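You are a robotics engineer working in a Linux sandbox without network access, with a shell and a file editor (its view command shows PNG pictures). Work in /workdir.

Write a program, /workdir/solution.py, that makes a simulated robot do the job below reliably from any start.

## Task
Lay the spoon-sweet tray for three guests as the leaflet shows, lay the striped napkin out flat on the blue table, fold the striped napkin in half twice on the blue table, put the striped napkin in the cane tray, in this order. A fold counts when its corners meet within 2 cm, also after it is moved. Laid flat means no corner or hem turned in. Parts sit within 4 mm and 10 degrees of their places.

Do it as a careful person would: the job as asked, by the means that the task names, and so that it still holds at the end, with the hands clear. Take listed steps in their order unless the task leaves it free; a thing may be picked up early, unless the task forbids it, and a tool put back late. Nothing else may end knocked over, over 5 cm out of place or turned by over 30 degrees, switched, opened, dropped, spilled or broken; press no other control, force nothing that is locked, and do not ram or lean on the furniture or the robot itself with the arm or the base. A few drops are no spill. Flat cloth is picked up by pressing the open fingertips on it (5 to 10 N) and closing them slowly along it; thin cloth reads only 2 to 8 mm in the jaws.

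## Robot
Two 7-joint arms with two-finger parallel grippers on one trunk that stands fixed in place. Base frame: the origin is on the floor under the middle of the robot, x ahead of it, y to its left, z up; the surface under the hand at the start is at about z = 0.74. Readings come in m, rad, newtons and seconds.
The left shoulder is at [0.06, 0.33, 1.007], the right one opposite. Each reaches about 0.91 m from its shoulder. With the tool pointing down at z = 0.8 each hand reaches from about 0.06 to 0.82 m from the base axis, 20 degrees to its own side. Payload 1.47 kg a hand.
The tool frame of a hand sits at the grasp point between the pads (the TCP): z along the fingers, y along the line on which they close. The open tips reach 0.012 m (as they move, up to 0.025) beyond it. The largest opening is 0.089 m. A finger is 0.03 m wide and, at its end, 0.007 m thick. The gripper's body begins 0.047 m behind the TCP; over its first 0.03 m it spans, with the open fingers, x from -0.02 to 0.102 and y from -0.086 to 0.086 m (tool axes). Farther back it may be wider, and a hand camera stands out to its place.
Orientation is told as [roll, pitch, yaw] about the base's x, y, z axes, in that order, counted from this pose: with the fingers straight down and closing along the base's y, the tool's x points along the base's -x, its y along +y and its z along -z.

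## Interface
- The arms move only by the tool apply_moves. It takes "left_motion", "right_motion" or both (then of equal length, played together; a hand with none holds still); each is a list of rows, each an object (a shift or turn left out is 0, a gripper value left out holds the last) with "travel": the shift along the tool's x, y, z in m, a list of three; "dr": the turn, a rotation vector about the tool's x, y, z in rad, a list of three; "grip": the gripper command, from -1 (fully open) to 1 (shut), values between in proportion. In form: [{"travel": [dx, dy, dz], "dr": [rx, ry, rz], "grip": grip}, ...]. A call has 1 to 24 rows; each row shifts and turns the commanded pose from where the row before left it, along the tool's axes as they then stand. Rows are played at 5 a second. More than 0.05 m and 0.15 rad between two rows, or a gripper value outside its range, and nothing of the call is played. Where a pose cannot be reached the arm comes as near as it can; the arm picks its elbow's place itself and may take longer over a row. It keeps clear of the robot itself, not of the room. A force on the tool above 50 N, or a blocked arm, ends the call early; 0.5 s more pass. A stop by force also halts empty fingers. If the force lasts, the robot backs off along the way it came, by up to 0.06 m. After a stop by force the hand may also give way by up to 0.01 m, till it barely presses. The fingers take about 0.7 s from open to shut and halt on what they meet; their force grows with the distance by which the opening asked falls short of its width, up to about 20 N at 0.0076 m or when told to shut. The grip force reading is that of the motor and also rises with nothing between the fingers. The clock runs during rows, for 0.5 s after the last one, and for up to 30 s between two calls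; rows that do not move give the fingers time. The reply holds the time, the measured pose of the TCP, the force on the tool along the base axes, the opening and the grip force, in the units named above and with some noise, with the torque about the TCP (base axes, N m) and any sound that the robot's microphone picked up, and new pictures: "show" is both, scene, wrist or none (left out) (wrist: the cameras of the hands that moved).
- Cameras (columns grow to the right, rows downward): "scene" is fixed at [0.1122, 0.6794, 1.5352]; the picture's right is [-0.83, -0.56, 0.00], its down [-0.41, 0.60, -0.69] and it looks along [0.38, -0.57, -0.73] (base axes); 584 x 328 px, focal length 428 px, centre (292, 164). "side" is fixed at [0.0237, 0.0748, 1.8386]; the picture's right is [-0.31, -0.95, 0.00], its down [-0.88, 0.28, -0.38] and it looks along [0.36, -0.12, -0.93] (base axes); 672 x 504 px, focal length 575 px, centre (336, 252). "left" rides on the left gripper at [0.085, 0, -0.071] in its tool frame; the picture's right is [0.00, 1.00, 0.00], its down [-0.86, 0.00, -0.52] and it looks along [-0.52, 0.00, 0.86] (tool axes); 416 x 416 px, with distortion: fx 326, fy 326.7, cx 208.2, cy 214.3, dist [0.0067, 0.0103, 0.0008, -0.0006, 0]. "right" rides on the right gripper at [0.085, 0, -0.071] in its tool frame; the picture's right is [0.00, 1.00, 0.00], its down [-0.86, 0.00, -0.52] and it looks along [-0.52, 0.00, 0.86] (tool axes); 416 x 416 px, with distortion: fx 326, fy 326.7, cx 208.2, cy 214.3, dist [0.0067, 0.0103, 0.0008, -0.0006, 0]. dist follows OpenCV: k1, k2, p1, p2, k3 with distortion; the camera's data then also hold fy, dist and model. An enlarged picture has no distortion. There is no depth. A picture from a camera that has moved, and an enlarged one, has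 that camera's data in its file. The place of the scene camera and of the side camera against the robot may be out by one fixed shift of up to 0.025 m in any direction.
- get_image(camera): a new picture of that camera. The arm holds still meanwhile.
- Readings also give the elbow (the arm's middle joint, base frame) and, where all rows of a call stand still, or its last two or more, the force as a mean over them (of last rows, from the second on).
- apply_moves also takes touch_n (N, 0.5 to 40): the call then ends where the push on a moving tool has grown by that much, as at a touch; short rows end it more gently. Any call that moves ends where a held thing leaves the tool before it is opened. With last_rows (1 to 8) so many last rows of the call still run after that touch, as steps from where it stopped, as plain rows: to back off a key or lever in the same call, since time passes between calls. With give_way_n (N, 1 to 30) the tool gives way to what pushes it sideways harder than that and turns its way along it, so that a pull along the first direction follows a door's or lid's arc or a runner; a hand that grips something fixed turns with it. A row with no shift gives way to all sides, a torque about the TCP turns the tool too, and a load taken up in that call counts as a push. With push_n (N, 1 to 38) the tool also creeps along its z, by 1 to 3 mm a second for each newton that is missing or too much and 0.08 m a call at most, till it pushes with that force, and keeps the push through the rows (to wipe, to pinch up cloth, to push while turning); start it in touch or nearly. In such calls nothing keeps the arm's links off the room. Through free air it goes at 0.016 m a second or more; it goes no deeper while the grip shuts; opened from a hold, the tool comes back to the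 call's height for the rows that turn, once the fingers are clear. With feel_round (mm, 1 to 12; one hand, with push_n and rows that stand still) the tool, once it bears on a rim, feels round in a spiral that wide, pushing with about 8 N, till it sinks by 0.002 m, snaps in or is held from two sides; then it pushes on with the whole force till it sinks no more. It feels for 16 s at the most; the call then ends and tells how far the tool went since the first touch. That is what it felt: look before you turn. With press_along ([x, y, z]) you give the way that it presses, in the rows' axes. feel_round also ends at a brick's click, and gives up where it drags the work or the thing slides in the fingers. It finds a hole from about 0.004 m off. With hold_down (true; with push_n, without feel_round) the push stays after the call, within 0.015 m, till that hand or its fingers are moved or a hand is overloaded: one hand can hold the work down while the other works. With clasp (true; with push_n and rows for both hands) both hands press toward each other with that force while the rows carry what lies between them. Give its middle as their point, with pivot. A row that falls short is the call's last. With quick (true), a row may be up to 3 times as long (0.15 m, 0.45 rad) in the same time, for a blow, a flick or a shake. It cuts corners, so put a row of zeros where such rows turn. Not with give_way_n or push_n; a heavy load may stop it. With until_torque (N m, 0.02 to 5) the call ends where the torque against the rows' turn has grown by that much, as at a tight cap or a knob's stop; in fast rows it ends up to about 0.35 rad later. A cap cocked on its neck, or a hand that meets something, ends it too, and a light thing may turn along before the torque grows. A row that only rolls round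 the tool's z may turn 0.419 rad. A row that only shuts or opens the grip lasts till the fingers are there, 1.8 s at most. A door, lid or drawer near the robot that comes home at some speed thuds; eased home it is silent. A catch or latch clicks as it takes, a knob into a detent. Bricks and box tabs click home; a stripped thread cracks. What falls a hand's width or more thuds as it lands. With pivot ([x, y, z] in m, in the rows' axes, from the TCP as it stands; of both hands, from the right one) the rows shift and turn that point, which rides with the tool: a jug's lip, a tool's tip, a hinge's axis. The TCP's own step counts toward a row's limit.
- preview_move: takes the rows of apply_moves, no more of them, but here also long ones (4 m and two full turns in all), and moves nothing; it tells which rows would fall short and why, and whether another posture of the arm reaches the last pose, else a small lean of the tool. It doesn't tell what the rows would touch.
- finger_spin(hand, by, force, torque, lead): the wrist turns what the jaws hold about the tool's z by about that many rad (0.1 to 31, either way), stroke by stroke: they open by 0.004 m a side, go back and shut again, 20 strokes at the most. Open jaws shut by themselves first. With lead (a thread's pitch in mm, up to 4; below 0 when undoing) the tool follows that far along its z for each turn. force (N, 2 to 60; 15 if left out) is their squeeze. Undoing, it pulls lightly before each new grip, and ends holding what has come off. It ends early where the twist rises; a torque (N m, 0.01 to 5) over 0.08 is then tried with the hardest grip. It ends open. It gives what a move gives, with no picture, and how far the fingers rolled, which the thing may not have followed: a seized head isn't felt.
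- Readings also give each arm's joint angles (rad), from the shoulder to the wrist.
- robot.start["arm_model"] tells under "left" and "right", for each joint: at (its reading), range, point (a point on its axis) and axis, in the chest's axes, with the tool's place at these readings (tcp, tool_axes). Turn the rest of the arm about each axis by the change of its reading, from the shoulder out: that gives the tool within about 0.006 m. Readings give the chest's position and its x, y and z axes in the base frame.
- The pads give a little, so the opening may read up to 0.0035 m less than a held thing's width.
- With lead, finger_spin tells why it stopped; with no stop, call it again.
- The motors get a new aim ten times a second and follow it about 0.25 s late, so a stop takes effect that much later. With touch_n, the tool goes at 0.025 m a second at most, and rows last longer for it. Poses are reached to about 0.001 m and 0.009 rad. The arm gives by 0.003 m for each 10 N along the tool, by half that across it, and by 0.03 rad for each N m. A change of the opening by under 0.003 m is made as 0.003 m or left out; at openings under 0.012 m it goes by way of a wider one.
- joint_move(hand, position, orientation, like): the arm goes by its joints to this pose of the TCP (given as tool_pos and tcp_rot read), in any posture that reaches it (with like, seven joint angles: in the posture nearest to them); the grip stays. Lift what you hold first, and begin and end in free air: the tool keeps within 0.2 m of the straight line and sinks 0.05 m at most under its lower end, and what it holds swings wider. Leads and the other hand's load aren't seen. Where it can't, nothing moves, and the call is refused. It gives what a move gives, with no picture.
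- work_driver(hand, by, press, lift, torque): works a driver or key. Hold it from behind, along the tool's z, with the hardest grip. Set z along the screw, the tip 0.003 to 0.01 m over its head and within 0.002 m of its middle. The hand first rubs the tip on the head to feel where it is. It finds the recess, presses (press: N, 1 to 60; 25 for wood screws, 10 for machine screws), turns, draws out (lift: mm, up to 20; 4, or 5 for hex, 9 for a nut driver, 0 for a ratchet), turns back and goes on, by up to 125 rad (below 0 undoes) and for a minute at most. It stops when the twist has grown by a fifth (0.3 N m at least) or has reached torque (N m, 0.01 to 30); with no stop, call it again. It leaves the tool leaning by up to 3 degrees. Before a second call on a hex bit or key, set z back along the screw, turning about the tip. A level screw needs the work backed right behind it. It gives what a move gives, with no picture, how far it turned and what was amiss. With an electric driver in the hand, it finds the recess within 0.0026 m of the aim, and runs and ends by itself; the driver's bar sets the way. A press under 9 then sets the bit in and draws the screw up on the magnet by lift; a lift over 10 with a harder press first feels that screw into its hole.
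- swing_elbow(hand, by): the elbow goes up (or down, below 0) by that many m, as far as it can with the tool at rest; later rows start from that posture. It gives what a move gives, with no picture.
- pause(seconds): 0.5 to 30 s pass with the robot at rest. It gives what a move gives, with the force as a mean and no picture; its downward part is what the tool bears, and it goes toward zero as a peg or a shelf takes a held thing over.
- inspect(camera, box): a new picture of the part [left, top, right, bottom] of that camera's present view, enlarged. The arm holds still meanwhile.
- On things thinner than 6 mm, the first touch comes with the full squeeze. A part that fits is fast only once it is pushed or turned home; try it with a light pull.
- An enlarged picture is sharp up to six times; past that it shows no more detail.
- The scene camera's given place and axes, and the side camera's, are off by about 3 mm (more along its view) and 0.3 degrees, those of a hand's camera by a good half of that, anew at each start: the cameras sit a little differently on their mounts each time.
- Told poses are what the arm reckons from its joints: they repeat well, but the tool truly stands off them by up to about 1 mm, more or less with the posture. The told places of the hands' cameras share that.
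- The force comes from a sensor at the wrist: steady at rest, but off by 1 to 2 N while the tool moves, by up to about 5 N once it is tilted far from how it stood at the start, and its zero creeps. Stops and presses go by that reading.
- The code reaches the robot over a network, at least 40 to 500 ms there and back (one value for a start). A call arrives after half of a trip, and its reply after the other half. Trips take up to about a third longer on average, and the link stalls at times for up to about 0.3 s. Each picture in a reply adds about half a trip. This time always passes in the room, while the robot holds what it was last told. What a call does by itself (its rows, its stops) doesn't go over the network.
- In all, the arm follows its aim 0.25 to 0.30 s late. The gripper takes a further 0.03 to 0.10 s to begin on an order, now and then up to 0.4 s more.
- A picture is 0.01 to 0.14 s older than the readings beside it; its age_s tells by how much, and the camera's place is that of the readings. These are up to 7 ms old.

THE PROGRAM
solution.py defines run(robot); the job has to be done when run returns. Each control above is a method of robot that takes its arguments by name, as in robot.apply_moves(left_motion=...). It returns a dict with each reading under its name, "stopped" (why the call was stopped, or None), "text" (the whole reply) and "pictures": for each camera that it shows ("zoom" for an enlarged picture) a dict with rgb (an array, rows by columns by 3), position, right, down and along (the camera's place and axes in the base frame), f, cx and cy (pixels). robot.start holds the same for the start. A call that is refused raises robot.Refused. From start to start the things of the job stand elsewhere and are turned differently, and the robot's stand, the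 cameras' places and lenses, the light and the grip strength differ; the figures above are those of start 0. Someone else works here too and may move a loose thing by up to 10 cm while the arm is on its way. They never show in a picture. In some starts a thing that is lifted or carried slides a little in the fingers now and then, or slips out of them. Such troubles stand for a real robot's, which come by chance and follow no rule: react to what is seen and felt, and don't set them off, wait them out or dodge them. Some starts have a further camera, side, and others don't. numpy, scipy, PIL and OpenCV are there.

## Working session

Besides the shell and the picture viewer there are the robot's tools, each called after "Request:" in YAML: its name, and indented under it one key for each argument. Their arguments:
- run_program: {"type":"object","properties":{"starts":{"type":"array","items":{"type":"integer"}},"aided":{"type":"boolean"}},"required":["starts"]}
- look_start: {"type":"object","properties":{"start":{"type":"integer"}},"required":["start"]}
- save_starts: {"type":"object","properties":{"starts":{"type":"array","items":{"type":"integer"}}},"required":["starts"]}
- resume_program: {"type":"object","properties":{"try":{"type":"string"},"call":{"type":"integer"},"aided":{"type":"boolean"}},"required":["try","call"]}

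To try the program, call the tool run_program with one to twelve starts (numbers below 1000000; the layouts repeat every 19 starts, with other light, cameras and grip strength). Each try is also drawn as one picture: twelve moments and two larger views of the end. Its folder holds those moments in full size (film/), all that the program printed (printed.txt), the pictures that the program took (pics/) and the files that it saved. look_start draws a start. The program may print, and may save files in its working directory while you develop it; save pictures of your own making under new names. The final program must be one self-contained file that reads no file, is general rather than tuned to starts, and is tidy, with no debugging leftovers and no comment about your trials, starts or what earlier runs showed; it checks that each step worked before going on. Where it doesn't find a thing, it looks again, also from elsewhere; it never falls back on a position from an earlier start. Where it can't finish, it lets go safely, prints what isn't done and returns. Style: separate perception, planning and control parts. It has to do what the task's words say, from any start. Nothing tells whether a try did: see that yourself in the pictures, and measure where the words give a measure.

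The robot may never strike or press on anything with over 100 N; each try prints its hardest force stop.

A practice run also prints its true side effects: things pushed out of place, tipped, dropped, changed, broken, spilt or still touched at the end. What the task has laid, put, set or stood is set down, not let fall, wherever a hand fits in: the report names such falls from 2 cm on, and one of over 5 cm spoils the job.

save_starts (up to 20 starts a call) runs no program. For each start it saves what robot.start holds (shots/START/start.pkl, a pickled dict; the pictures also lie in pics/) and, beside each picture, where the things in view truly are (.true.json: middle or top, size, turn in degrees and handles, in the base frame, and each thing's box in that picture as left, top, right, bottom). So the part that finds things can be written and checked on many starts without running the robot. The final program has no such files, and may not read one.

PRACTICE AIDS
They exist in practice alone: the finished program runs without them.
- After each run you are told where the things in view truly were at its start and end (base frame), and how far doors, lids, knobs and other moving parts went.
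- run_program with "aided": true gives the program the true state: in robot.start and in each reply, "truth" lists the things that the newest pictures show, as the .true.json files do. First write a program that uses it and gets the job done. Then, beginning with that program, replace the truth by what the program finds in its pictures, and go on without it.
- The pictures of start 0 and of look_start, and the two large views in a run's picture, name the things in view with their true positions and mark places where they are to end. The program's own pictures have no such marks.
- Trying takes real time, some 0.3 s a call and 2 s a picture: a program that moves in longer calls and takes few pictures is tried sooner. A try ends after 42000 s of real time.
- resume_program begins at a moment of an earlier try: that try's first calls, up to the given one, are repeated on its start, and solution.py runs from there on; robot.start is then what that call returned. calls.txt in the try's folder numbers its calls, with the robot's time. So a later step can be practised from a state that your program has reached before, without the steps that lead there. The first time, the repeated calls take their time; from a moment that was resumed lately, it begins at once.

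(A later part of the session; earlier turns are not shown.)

```bash
cd /workdir/dev; cat cl.py | head -40; python3 cl.py '066*' | cut -c1-900
```

```text
# compact cloth log: cl.py 'run*'
import sys,glob,re
for d in sorted(glob.glob('/workdir/runs/'+sys.argv[1]),key=lambda s:int(s.split('start')[-1])):
    out=[]; on=False; opt={}
    for l in open(d+'/log.txt'):
        w=l.split()
        if l.startswith('TRAY DONE'): on=True
        if l.startswith('TROUBLE'): out.append('!'+l[8:50].strip())
        if not on: continue
        if l.startswith('OPT'): opt=dict(x.split('=') for x in w[1:])
        if l.startswith('SNAP view'):
            s=float(w[4]); m=re.search(r'box \[ ?(\d+) +(\d+)\] d (-?\d+)(?: T ([\d.]+) \[(.*?)\])?',l); D=sorted(map(int,m[5].split(','))) if m[5] else [0]*6
            x='d'+m[3] if s>0.85 else 'e%d[%s,%s]d%s'%(D[1],m[1],m[2],m[3]) if D[1]<50 and D[2]>220 else 'E%d[%s,%s]d%s'%(D[5],m[1],m[2],m[3]) if D[5]<90 else ''
            out.append('| #%s %d%s'%(w[2],round(s*100),x))
        elif l.startswith('WIPE'): out.append('WIPE%s'%opt.get('wipe',''))
        elif l.startswith('TURN'): out.append('TURN%.0f%s'%(57.3*float(w[2]),'' if float(w[3])>0 else 'no'))
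        elif l.startswith('FLIP'): out.append('FLIP')
        elif l.startswith('TUG'): out.append('HI' if re.search(r'h0\.3',l) else 'tug')
        elif l.startswith('FOLD'): out.append('FOLD(%s)'%'/'.join('%.0f'%(1000*float(opt[k])) for k in ('clamp','ridge') if k in opt))
        elif l.startswith('STOW'): out.append('STOW')
        elif l.startswith('PINCH'):
            m=re.search(r'opening=([\d.]+), push=(\d+), cover=([\d.]+), inset=([\d.]+), turn=([\d.]+)',l)
            k={('0.038','6'):'',('0.038','3'):'L',('0.038','4'):'A',('0.05','10'):'F',('0.044','3'):'I',('0.038','5'):'',('0.038','8'):'',('0.05','7'):'F',('0.06','8'):''}.get((m[1],m[2]),'%s/%s:'%(m[1][3:],m[2]))
            out.append(k+'/'.join(x[1:] for x in w[1:3] if x[0] in 'lr'))
        elif l.startswith('SETBACK'): out.append('x'+w[-2][:4]+w[-1][:4])
        elif l.startswith('ALL'): out.append('DONE')
        elif l.startswith('TRACE'): out.append('t:'+w[1])
        elif l.startswith('Traceback'): out.append('CRASH')
    print(d.split('start')[-1],' '.join(out)); print()
292 | #322 33 tug 2.0 | #333 37 L5.2/5.2 | #352 41 A2.3/2.3 | #369 65 2.0/2.0 | #387 103d7 WIPE | #395 103d6 FOLD() 37/7:2.0/2.0 | #414 53e10[140,281]d3 TURN90 | #424 53e11[142,281]d4 FOLD() 44/8:4.1 44/8:3.5/9.3 44/8:3.5/3.5 | #449 27E27[146,147]d8 TURN-33 | #459 24E27[143,144]d8 STOW DONE F10.4 | #517 39 L5.2/2.0 | #536 42 A2.0/9.3 | #553 55 2.0/2.0 | #571 102d12 WIPE | #579 102d13 FLIP 2.0/2.0 | #597 62 2.0/2.0 | #614 104d11 WIPE | #622 104d4 FOLD() 37/7:2.0/2.0 | #642 53e15[140,283]d5 TURN90 | #652 53e16[142,283]d6 FOLD() 44/8:4.3 44/8:4.3/2.0 44/8:4.3/2.0 44/8:4.3/2.0 | #681 34 L2.0/0.0 xmissit !time

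293 | #326 34 tug 2.3 | #337 43 2.1/2.3 | #354 80 6.7/2.1 | #373 100d24 WIPE | #381 100d23 FLIP 2.1/2.7 | #398 61 3.2/4.0 | #416 61 L8.8/5.3 | #437 62 A8.8/2.3 | #454 94d16 2.1/2.3 | #471 96d6 2.1/2.1 t:short t:short | #499 74 L2.3/2.1 | #518 96d11 4.0/2.1 | #535 98d13 WIPE | #543 97d13 FLIP 2.1/2.1 | #559 59 4.0/4.8 | #577 63 L8.8/2.7 | #596 58 A3.2/2.1 | #613 97d21 WIPE | #621 98d11 2.1/2.1 | #638 103d11 WIPE | #646 102d6 FOLD() 37/7:2.1/2.1 | #663 53e10[141,279]d5 TURN90 | #672 52e11[142,277]d5 FOLD() 44/8:2.3 44/8:2.3/2.1 44/8:2.3/2.1 44/8:2.3/1.7 | #701 30 L3.2/2.1 !time

294 | #522 33 tug 3.5 | #533 35 L2.0/2.3 | #557 67 2.3/2.3 | #576 94d11 2.9/2.3 | #595 96d10 3.2/2.3 | #614 92d10 TURN-89 | #623 83 2.0/2.9 | #642 101d12 WIPE | #652 101d5 2.0/2.3 | #671 101d13 WIPE | #679 102d7 FOLD() 37/7:2.0/2.0 | #698 53e13[140,285]d3 TURN90 | #708 53e12[140,283]d4 FOLD() 44/8:4.1 44/8:3.5/2.9 | #733 28E19[145,151]d13 TURN-23 | #744 24E22[144,152]d13 TURN-0 | #753 26E21[146,152]d21 STOW DONE F10.4 | #785 41 L6.7/2.0 | #803 46 A2.3/2.3 | #820 88d19 2.3/4.3 | #838 92d13 9.3/2.0 | #857 100d14 WIPE | #869 101d12 WIPE | #877 101d7 2.3/2.0 !time

295 | #384 34 tug 2.4 | #395 36 L1.8/2.8 | #415 44 3.8/2.1 | #433 53 2.4/2.1 | #450 88d15 TURN-88 | #459 79 2.8/2.1 | #478 101d10 WIPE | #486 100d6 2.1/2.4 | #505 101d5 2.8/2.1 | #522 102d11 WIPE | #530 102d12 FLIP 2.1/2.1 | #546 63 2.8/2.4 | #563 69 2.1/3.5 | #580 72 L3.2/3.8 | #597 71 A3.5/2.4 | #614 72 HI 1.8 | #626 47 I2.1/8.4 | #646 63 2.4/2.1 | #664 90d7 2.1/2.1 | #682 96d22 2.1/1.0 | #699 49 L4.9/2.4 | #718 57 2.4/2.1 | #737 95d21 WIPE | #745 78 2.8/2.4 | #762 100d23 WIPE | #770 99d23 FLIP 2.4/4.9 | #786 62 2.4/2.1 !time

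296 | #431 37 tug 2.2 | #442 43 tug L1.4 | #453 35 HI A2.2 | #465 63 2.2/2.5 | #485 80 2.5/2.2 | #503 100d5 2.5/2.5 | #522 105d3 FOLD() 37/7:2.2/2.2 | #541 54e10[141,284]d5 TURN90 | #552 54e9[142,283]d5 FOLD() 44/8:5.0 44/8:4.7/3.6 | #572 28E12[144,146]d6 TURN-21 | #581 24E20[144,149]d6 TURN-2 | #590 25E17[145,148]d16 STOW DONE F4.0 | #649 20E77[119,153]d19 HI L3.2 | #663 34 2.5/4.0 | #682 39 L2.2/4.3 | #705 45 A3.2/2.5 | #724 84 2.5/2.5 | #742 91d15 4.3/2.2 | #761 88d8 TURN-92 | #770 70 2.2/2.9 !time

297 | #550 35 tug 2.8 | #561 45 1.9/3.7 | #578 86d9 1.9/1.9 | #596 104d6 FOLD() 37/7:1.9/1.9 | #615 53e8[141,281]d4 TURN90 | #625 53e7[141,281]d4 FOLD() 44/8:4.0 44/8:4.0/2.8 | #644 28E11[143,145]d6 TURN-20 | #654 23E13[142,144]d6 STOW DONE F6.5 | #714 20E65[127,148]d17 HI L1.9 | #726 40 1.9/1.9 | #745 69 1.9/1.9 | #762 102d13 WIPE | #770 102d5 2.5/2.5 | #787 104d13 WIPE | #796 104d14 FLIP 1.9/2.5 | #812 63 2.5/9.6 | #832 73 2.5/1.9 | #849 103d13 WIPE | #857 103d8 WIPE | #865 104d7 WIPE | #873 104d6 FOLD() 37/7:3.1/1.9 | #892 53e16[141,281]d6 TURN90 | #901 53e15[142,282]d8 FOLD() 44/8:3.1 44/8:3.1/4.3 !time

298 | #318 33 tug 2.8 | #329 34 tug L2.0 | #342 34 A2.5/2.5 | #360 69 3.6/2.0 | #379 104d5 FOLD() 37/7:2.0/2.0 | #400 53e11[142,281]d6 TURN90 | #409 53e11[139,281]d4 FOLD() 44/8:2.8 44/8:2.8/3.1 | #430 28E18[147,148]d11 TURN-20 | #439 24E18[144,150]d13 STOW DONE F11.2 | #471 45e11[139,280]d10 L3.6/6.4 | #493 29 A4.8/2.0 | #513 49 5.9/1.1 | #532 48 L6.7/8.7 | #551 51 A5.6/4.8 | #570 50 HI 2.0 | #582 40 HI I2.0 | #594 39 HI F6.7 | #606 38 L5.6/1.7 | #626 46 3.6/2.5 | #645 50 L5.9/4.8 !time

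299 | #932 35 tug 2.3 | #943 40 L7.4/3.1 | #961 57 2.3/2.7 | #978 92d15 2.3/2.0 | #997 96d7 2.3/2.0 | #1016 92d8 3.1/2.3 | #1034 85 2.0/2.0 | #1051 101d10 WIPE | #1059 101d11 2.0/2.0 | #1077 97d7 3.5/2.3 | #1095 92d9 2.0/2.3 | #1112 103d13 WIPE | #1120 102d11 FLIP 2.3/2.3 | #1137 62 2.3/2.0 | #1154 71 4.7/3.5 | #1171 72 L3.5/3.9 | #1188 71 A2.0/3.9 !time

300 | #370 33 tug 2.0 | #381 46 2.0/2.0 | #398 84 2.0/2.0 | #417 100d6 2.3/2.3 | #434 105d2 FOLD() 37/7:2.0/4.8 | #451 54e8[141,282]d4 TURN76 | #461 53e8[141,279]d4 FOLD() 44/8:4.4 44/8:4.4/2.9 | #481 28E12[142,146]d4 TURN-19 | #490 24E15[144,144]d6 STOW DONE F10.8 | #522 44 L3.6/3.6 | #542 48 A8.1/8.8 | #561 48 HI 2.3 | #573 37 I1.6/2.0 | #590 50 3.6/2.9 | #607 88d11 2.0/2.3 | #626 102d10 WIPE | #636 84 TURN-89 | #645 71 L2.0/2.3 | #664 102d4 FOLD() 37/7:2.0/2.0 | #681 53e10[141,283]d5 TURN76 | #690 53e10[140,282]d4 FOLD() 44/8:3.6 44/8:3.6/2.9 | #709 27E18[142,146]d5 TURN-17 | #718 24E24[142,144]d6 STOW DONE F6.0 !time

301 | #422 34 tug 2.4 | #433 45 2.0/8.8 | #453 74 2.0/1.6 | #472 102d4 FOLD() 37/7:2.0/2.0 | #492 53e8[140,282]d5 TURN90 | #501 53e8[141,282]d6 FOLD() 44/8:2.4 44/8:2.4/0.0 44/8:2.4/0.0 44/8:2.4/0.0 xmissit | #528 39 L2.0/2.4 | #545 30 A2.0/6.8 | #563 39 2.0/3.2 | #581 40 L2.4/6.0 | #598 41 A2.0/4.0 | #615 42 HI 2.8 | #627 38 I8.8/1.6 | #647 37 F7.2/2.0 | #667 37 L2.4/1.6 | #690 36 HI A2.4 | #702 44 2.0/2.0 | #719 78 2.0/2.0 | #736 95d13 2.0/2.0 !time

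302 | #519 34 tug 2.1 | #530 33 tug L6.3 | #543 29 HI A2.3 | #555 43 2.3/3.6 | #573 88d3 2.3/2.3 | #590 104d5 FOLD() 37/7:2.1/2.1 | #611 54e9[141,283]d6 TURN90 | #624 53e8[141,282]d5 FOLD() 44/8:3.6 44/8:3.2/3.2 | #646 28E10[143,147]d7 TURN-20 | #656 24E13[145,146]d8 STOW DONE F6.7 | #715 16E19[102,143]d9 HI L2.7 | #728 39 2.1/2.3 | #746 64 2.1/2.3 | #764 99d29 WIPE | #772 100d17 2.3/2.3 | #791 97d9 2.1/2.1 | #810 104d9 WIPE | #818 104d3 FOLD() 37/7:2.1/2.1 | #839 53e9[143,283]d4 TURN90 | #849 53e9[141,282]d4 FOLD() 44/8:3.2 44/8:3.2/2.7 !time

309 | #406 34 tug 4.3 | #417 37 L2.0/8.5 | #438 38 A1.6/2.0 | #455 70 TURN-90 | #467 62 2.0/5.6 | #485 96d6 2.0/2.0 | #503 102d4 FOLD() 37/7:2.0/2.0 | #525 53e9[140,281]d8 TURN90 | #534 52e10[140,280]d9 FOLD() 44/8:2.9 44/8:2.9/8.8 44/8:2.9/8.8 44/8:2.9/8.8 | #564 29 TURN-23 | #574 28 | #576 29 TURN0 xtabledge | #586 31 tug L6.5 | #597 30 HI A2.0 | #609 42 5.9/2.0 | #628 56 10.1/6.5 | #648 91d6 2.0/2.0 | #666 103d3 FOLD() 37/7:2.0/2.0 | #687 53e10[140,285]d7 TURN90 | #696 53e10[140,284]d7 FOLD() 44/8:2.3 44/8:2.3/0.7 44/8:2.3/2.3 44/8:2.3/0.0 xmissit | #723 44e11[138,258]d8 L2.3/2.0 !time
```

```bash
cd /workdir/runs; for s in 066_*; do echo -n "$s: "; grep -E '^(FORKS done)' $s/log.txt | tail -1 | cut -c1-140; sed -n '1,/^TRAY DONE/p' $s/log.txt | grep -E '^(SETBACK|TROUBLE|TRAY DONE|ROCK)' | cut -c1-60 | tr '\n' '|'; grep -B1 '^TRAY DONE' $s/log.txt | head -1 | cut -c1-22; done
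```

```text
066_start292: FORKS done [0.59  0.126] ['x-1 y-4.3 yaw0 tilt6', 'x-24 y-4.7 yaw0 tilt6', 'x23 y-3.9 yaw0 tilt6']
SETBACK the jaws missed it|ROCK 14.3865 2.0943 -10.8674|ROCK 14.1171 2.6371 -10.8237|ROCK 14.2416 1.5106 -11.8269|TRAY DONE 298 edge [ 0.333 -0.2  ]|FORKS done [0.59  0.12
066_start293: FORKS done [0.651 0.208] ['x-25 y3.7 yaw0 tilt6', 'x0 y4.2 yaw0 tilt6', 'x23 y4.5 yaw0 tilt6']
ROCK 14.0623 2.6765 -10.7433|ROCK 14.326 2.2536 -10.3274|ROCK 14.5529 3.7537 -10.0562|TRAY DONE 301 edge [ 0.332 -0.2  ]|FORKS done [0.651 0.20
066_start294: FORKS done [0.475 0.11 ] ['x-24 y-2.4 yaw0 tilt2', 'x0 y-2.5 yaw0 tilt3', 'x25 y-3.5 yaw0 tilt6']
ROCK 13.7487 2.1081 -11.7007|ROCK 13.9798 2.7758 -11.3756|ROCK 14.0155 4.2366 -10.9673|TRAY DONE 508 edge [ 0.176 -0.2  ]|FORKS done [0.475 0.11
066_start295: FORKS done [0.49  0.172] ['x-0 y-4.5 yaw0 tilt6', 'x-24 y-4.3 yaw0 tilt6', 'x23 y-2.7 yaw0 tilt2']
SETBACK the jaws missed it|ROCK 13.8508 2.7187 -10.7723|ROCK 12.9966 1.5113 -12.1492|ROCK 13.5415 2.8889 -10.8434|TRAY DONE 360 edge [ 0.176 -0.2  ]|FORKS done [0.49  0.17
066_start296: FORKS done [0.482 0.072] ['x-25 y-4.6 yaw0 tilt6', 'x0 y-3.3 yaw0 tilt2', 'x24 y-2.9 yaw0 tilt3']
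SETBACK the jaws missed it|ROCK 16.4742 3.9413 -8.5957|ROCK 16.4312 2.0537 -8.6055|ROCK 15.8797 1.7785 -9.4194|TRAY DONE 417 edge [ 0.18 -0.2 ]|FORKS done [0.482 0.07
066_start297: FORKS done [0.575 0.188] ['x-24 y3.3 yaw0 tilt3', 'x0 y3.1 yaw0 tilt3', 'x24 y4.0 yaw0 tilt3']
SETBACK the jaws missed it|ROCK 13.1665 1.6045 -11.7294|ROCK 14.2114 3.019 -10.3434|ROCK 13.8101 2.6067 -10.5354|TRAY DONE 525 edge [ 0.281 -0.2  ]|FORKS done [0.575 0.18
066_start298: FORKS done [0.46  0.054] ['x-0 y4.0 yaw0 tilt6', 'x-24 y-2.0 yaw0 tilt2', 'x23 y3.0 yaw0 tilt2']
ROCK 13.0494 2.6972 -11.7799|ROCK 12.7212 2.5077 -12.3069|ROCK 13.1188 2.5881 -11.7895|TRAY DONE 304 edge [ 0.181 -0.2  ]|FORKS done [0.46  0.05
066_start299: FORKS done [0.49 0.22] ['x-24 y3.9 yaw0 tilt6', 'x0 y2.6 yaw0 tilt3', 'x24 y3.3 yaw0 tilt6']
SETBACK it slipped in the fingers|SETBACK it slipped in the fingers|SETBACK it does not sit in it|SETBACK it does not go in|SETBACK it is not where it was|SETBACK it does not go in|ROCK 12.2527 2.0626 -13.297|ROCK 12.6379 3.3081 -12.3033|ROCK 12.4294 1.7098 -12.7552|TRAY DONE 908 edge [ 0.176 -0.2  ]|FORKS done [0.49 0.22]
066_start300: FORKS done [0.659 0.056] ['x-2 y-3.9 yaw0 tilt3', 'x-26 y-4.8 yaw0 tilt6', 'x23 y-4.1 yaw0 tilt3']
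SETBACK the jaws missed it|ROCK 13.8546 2.5845 -11.427|ROCK 13.822 2.2804 -10.9318|ROCK 13.484 1.9286 -11.3751|TRAY DONE 356 edge [ 0.332 -0.2  ]|FORKS done [0.659 0.05
066_start301: FORKS done [0.589 0.185] ['x-25 y-3.5 yaw0 tilt6', 'x1 y2.9 yaw0 tilt2', 'x24 y3.1 yaw0 tilt3']
SETBACK the jaws missed it|SETBACK it is not where it was|ROCK 13.7784 1.7889 -10.8846|ROCK 13.0775 2.8154 -11.9191|ROCK 13.2424 2.3252 -11.6277|TRAY DONE 407 edge [ 0.281 -0.2  ]|FORKS done [0.589 0.18
066_start302: FORKS done [0.507 0.156] ['x-1 y3.1 yaw0 tilt6', 'x-25 y2.0 yaw0 tilt3', 'x23 y2.2 yaw0 tilt2']
SETBACK it slipped in the fingers|ROCK 14.7161 2.3904 -10.9603|ROCK 14.4088 2.2552 -10.5492|ROCK 14.5086 1.8568 -10.4865|TRAY DONE 505 edge [ 0.181 -0.2  ]|FORKS done [0.507 0.15
066_start309: FORKS done [0.5   0.162] ['x-23 y3.0 yaw0 tilt6', 'x1 y2.2 yaw0 tilt2', 'x23 y3.4 yaw0 tilt6']
ROCK 14.0085 1.6024 -10.7102|ROCK 14.0427 2.0154 -10.9692|ROCK 14.0603 2.0055 -10.3479|TRAY DONE 392 edge [ 0.176 -0.2  ]|FORKS done [0.5   0.16
```

```bash
cd /workdir; ls; ls dev; wc -l dev/p*.py
```

```text
dev
layouts.pk
pics
runs
shots
solution.py
start0
v
_var.py
base.py
build.py
cam.py
cl.py
cs.sh
debug.py
e1.py
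e2.py
e3.py
e4.py
ed.py
flat.pk
layouts.pk
lib.py
m1.py
m2.py
m3.py
m4.py
m5.py
m6.py
m7.py
m8.py
maps.py
mk.sh
mk2.py
mock.py
mont.py
moves.py
n1.py
n2.py
n3.py
old
ortho.py
p1_geometry.py
p2_perception.py
p2b_napkin.py
p3_planning.py
p3b_napkin.py
p4_control.py
p5_tray.py
p6_napkin.py
p9_run.py
pk.py
raw.py
snaps.py
state_157.pk
state_220.pk
state_221.pk
state_271.pk
sum.sh
t1.py
t10.py
t11.py
t12.py
t13.py
t14.py
t15.py
t16.py
t17.py
t18.py
t19.py
t2.py
t20.py
t21.py
t22.py
t22b.py
t23.py
t24.py
t25.py
t26.py
t27.py
t28.py
t29.py
t3.py
t30.py
t31.py
t32.py
t33.py
t34.py
t35.py
t36.py
t37.py
t38.py
t39.py
t4.py
t40.py
t41.py
t42.py
t43.py
t44.py
t45.py
t46.py
t47.py
t48.py
t49.py
t5.py
t50.py
t51.py
t52.py
t6.py
t60.py
t61.py
t62.py
t63.py
t64.py
t65.py
t66.py
t67.py
t68.py
t69.py
t7.py
t70.py
t71.py
t72.py
t73.py
t74.py
t75.py
t76.py
t8.py
t9.py
tickets
tines.pk
x_measure.py
x_survey.py
xa.py
xb.py
xc.py
xd.py
xe.py
xf.py
xg.py
xh.py
xj.py
xk.py
xl.py
xlib.py
xlib2.py
xn.py
xr.py
xr2.py
xs.py
xs2.py
xt.py
xw.py
   168 dev/p1_geometry.py
   517 dev/p2_perception.py
   162 dev/p2b_napkin.py
   182 dev/p3_planning.py
   512 dev/p3b_napkin.py
   229 dev/p4_control.py
   327 dev/p5_tray.py
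   403 dev/p6_napkin.py
    13 dev/p9_run.py
     7 dev/pk.py
  2520 total
```

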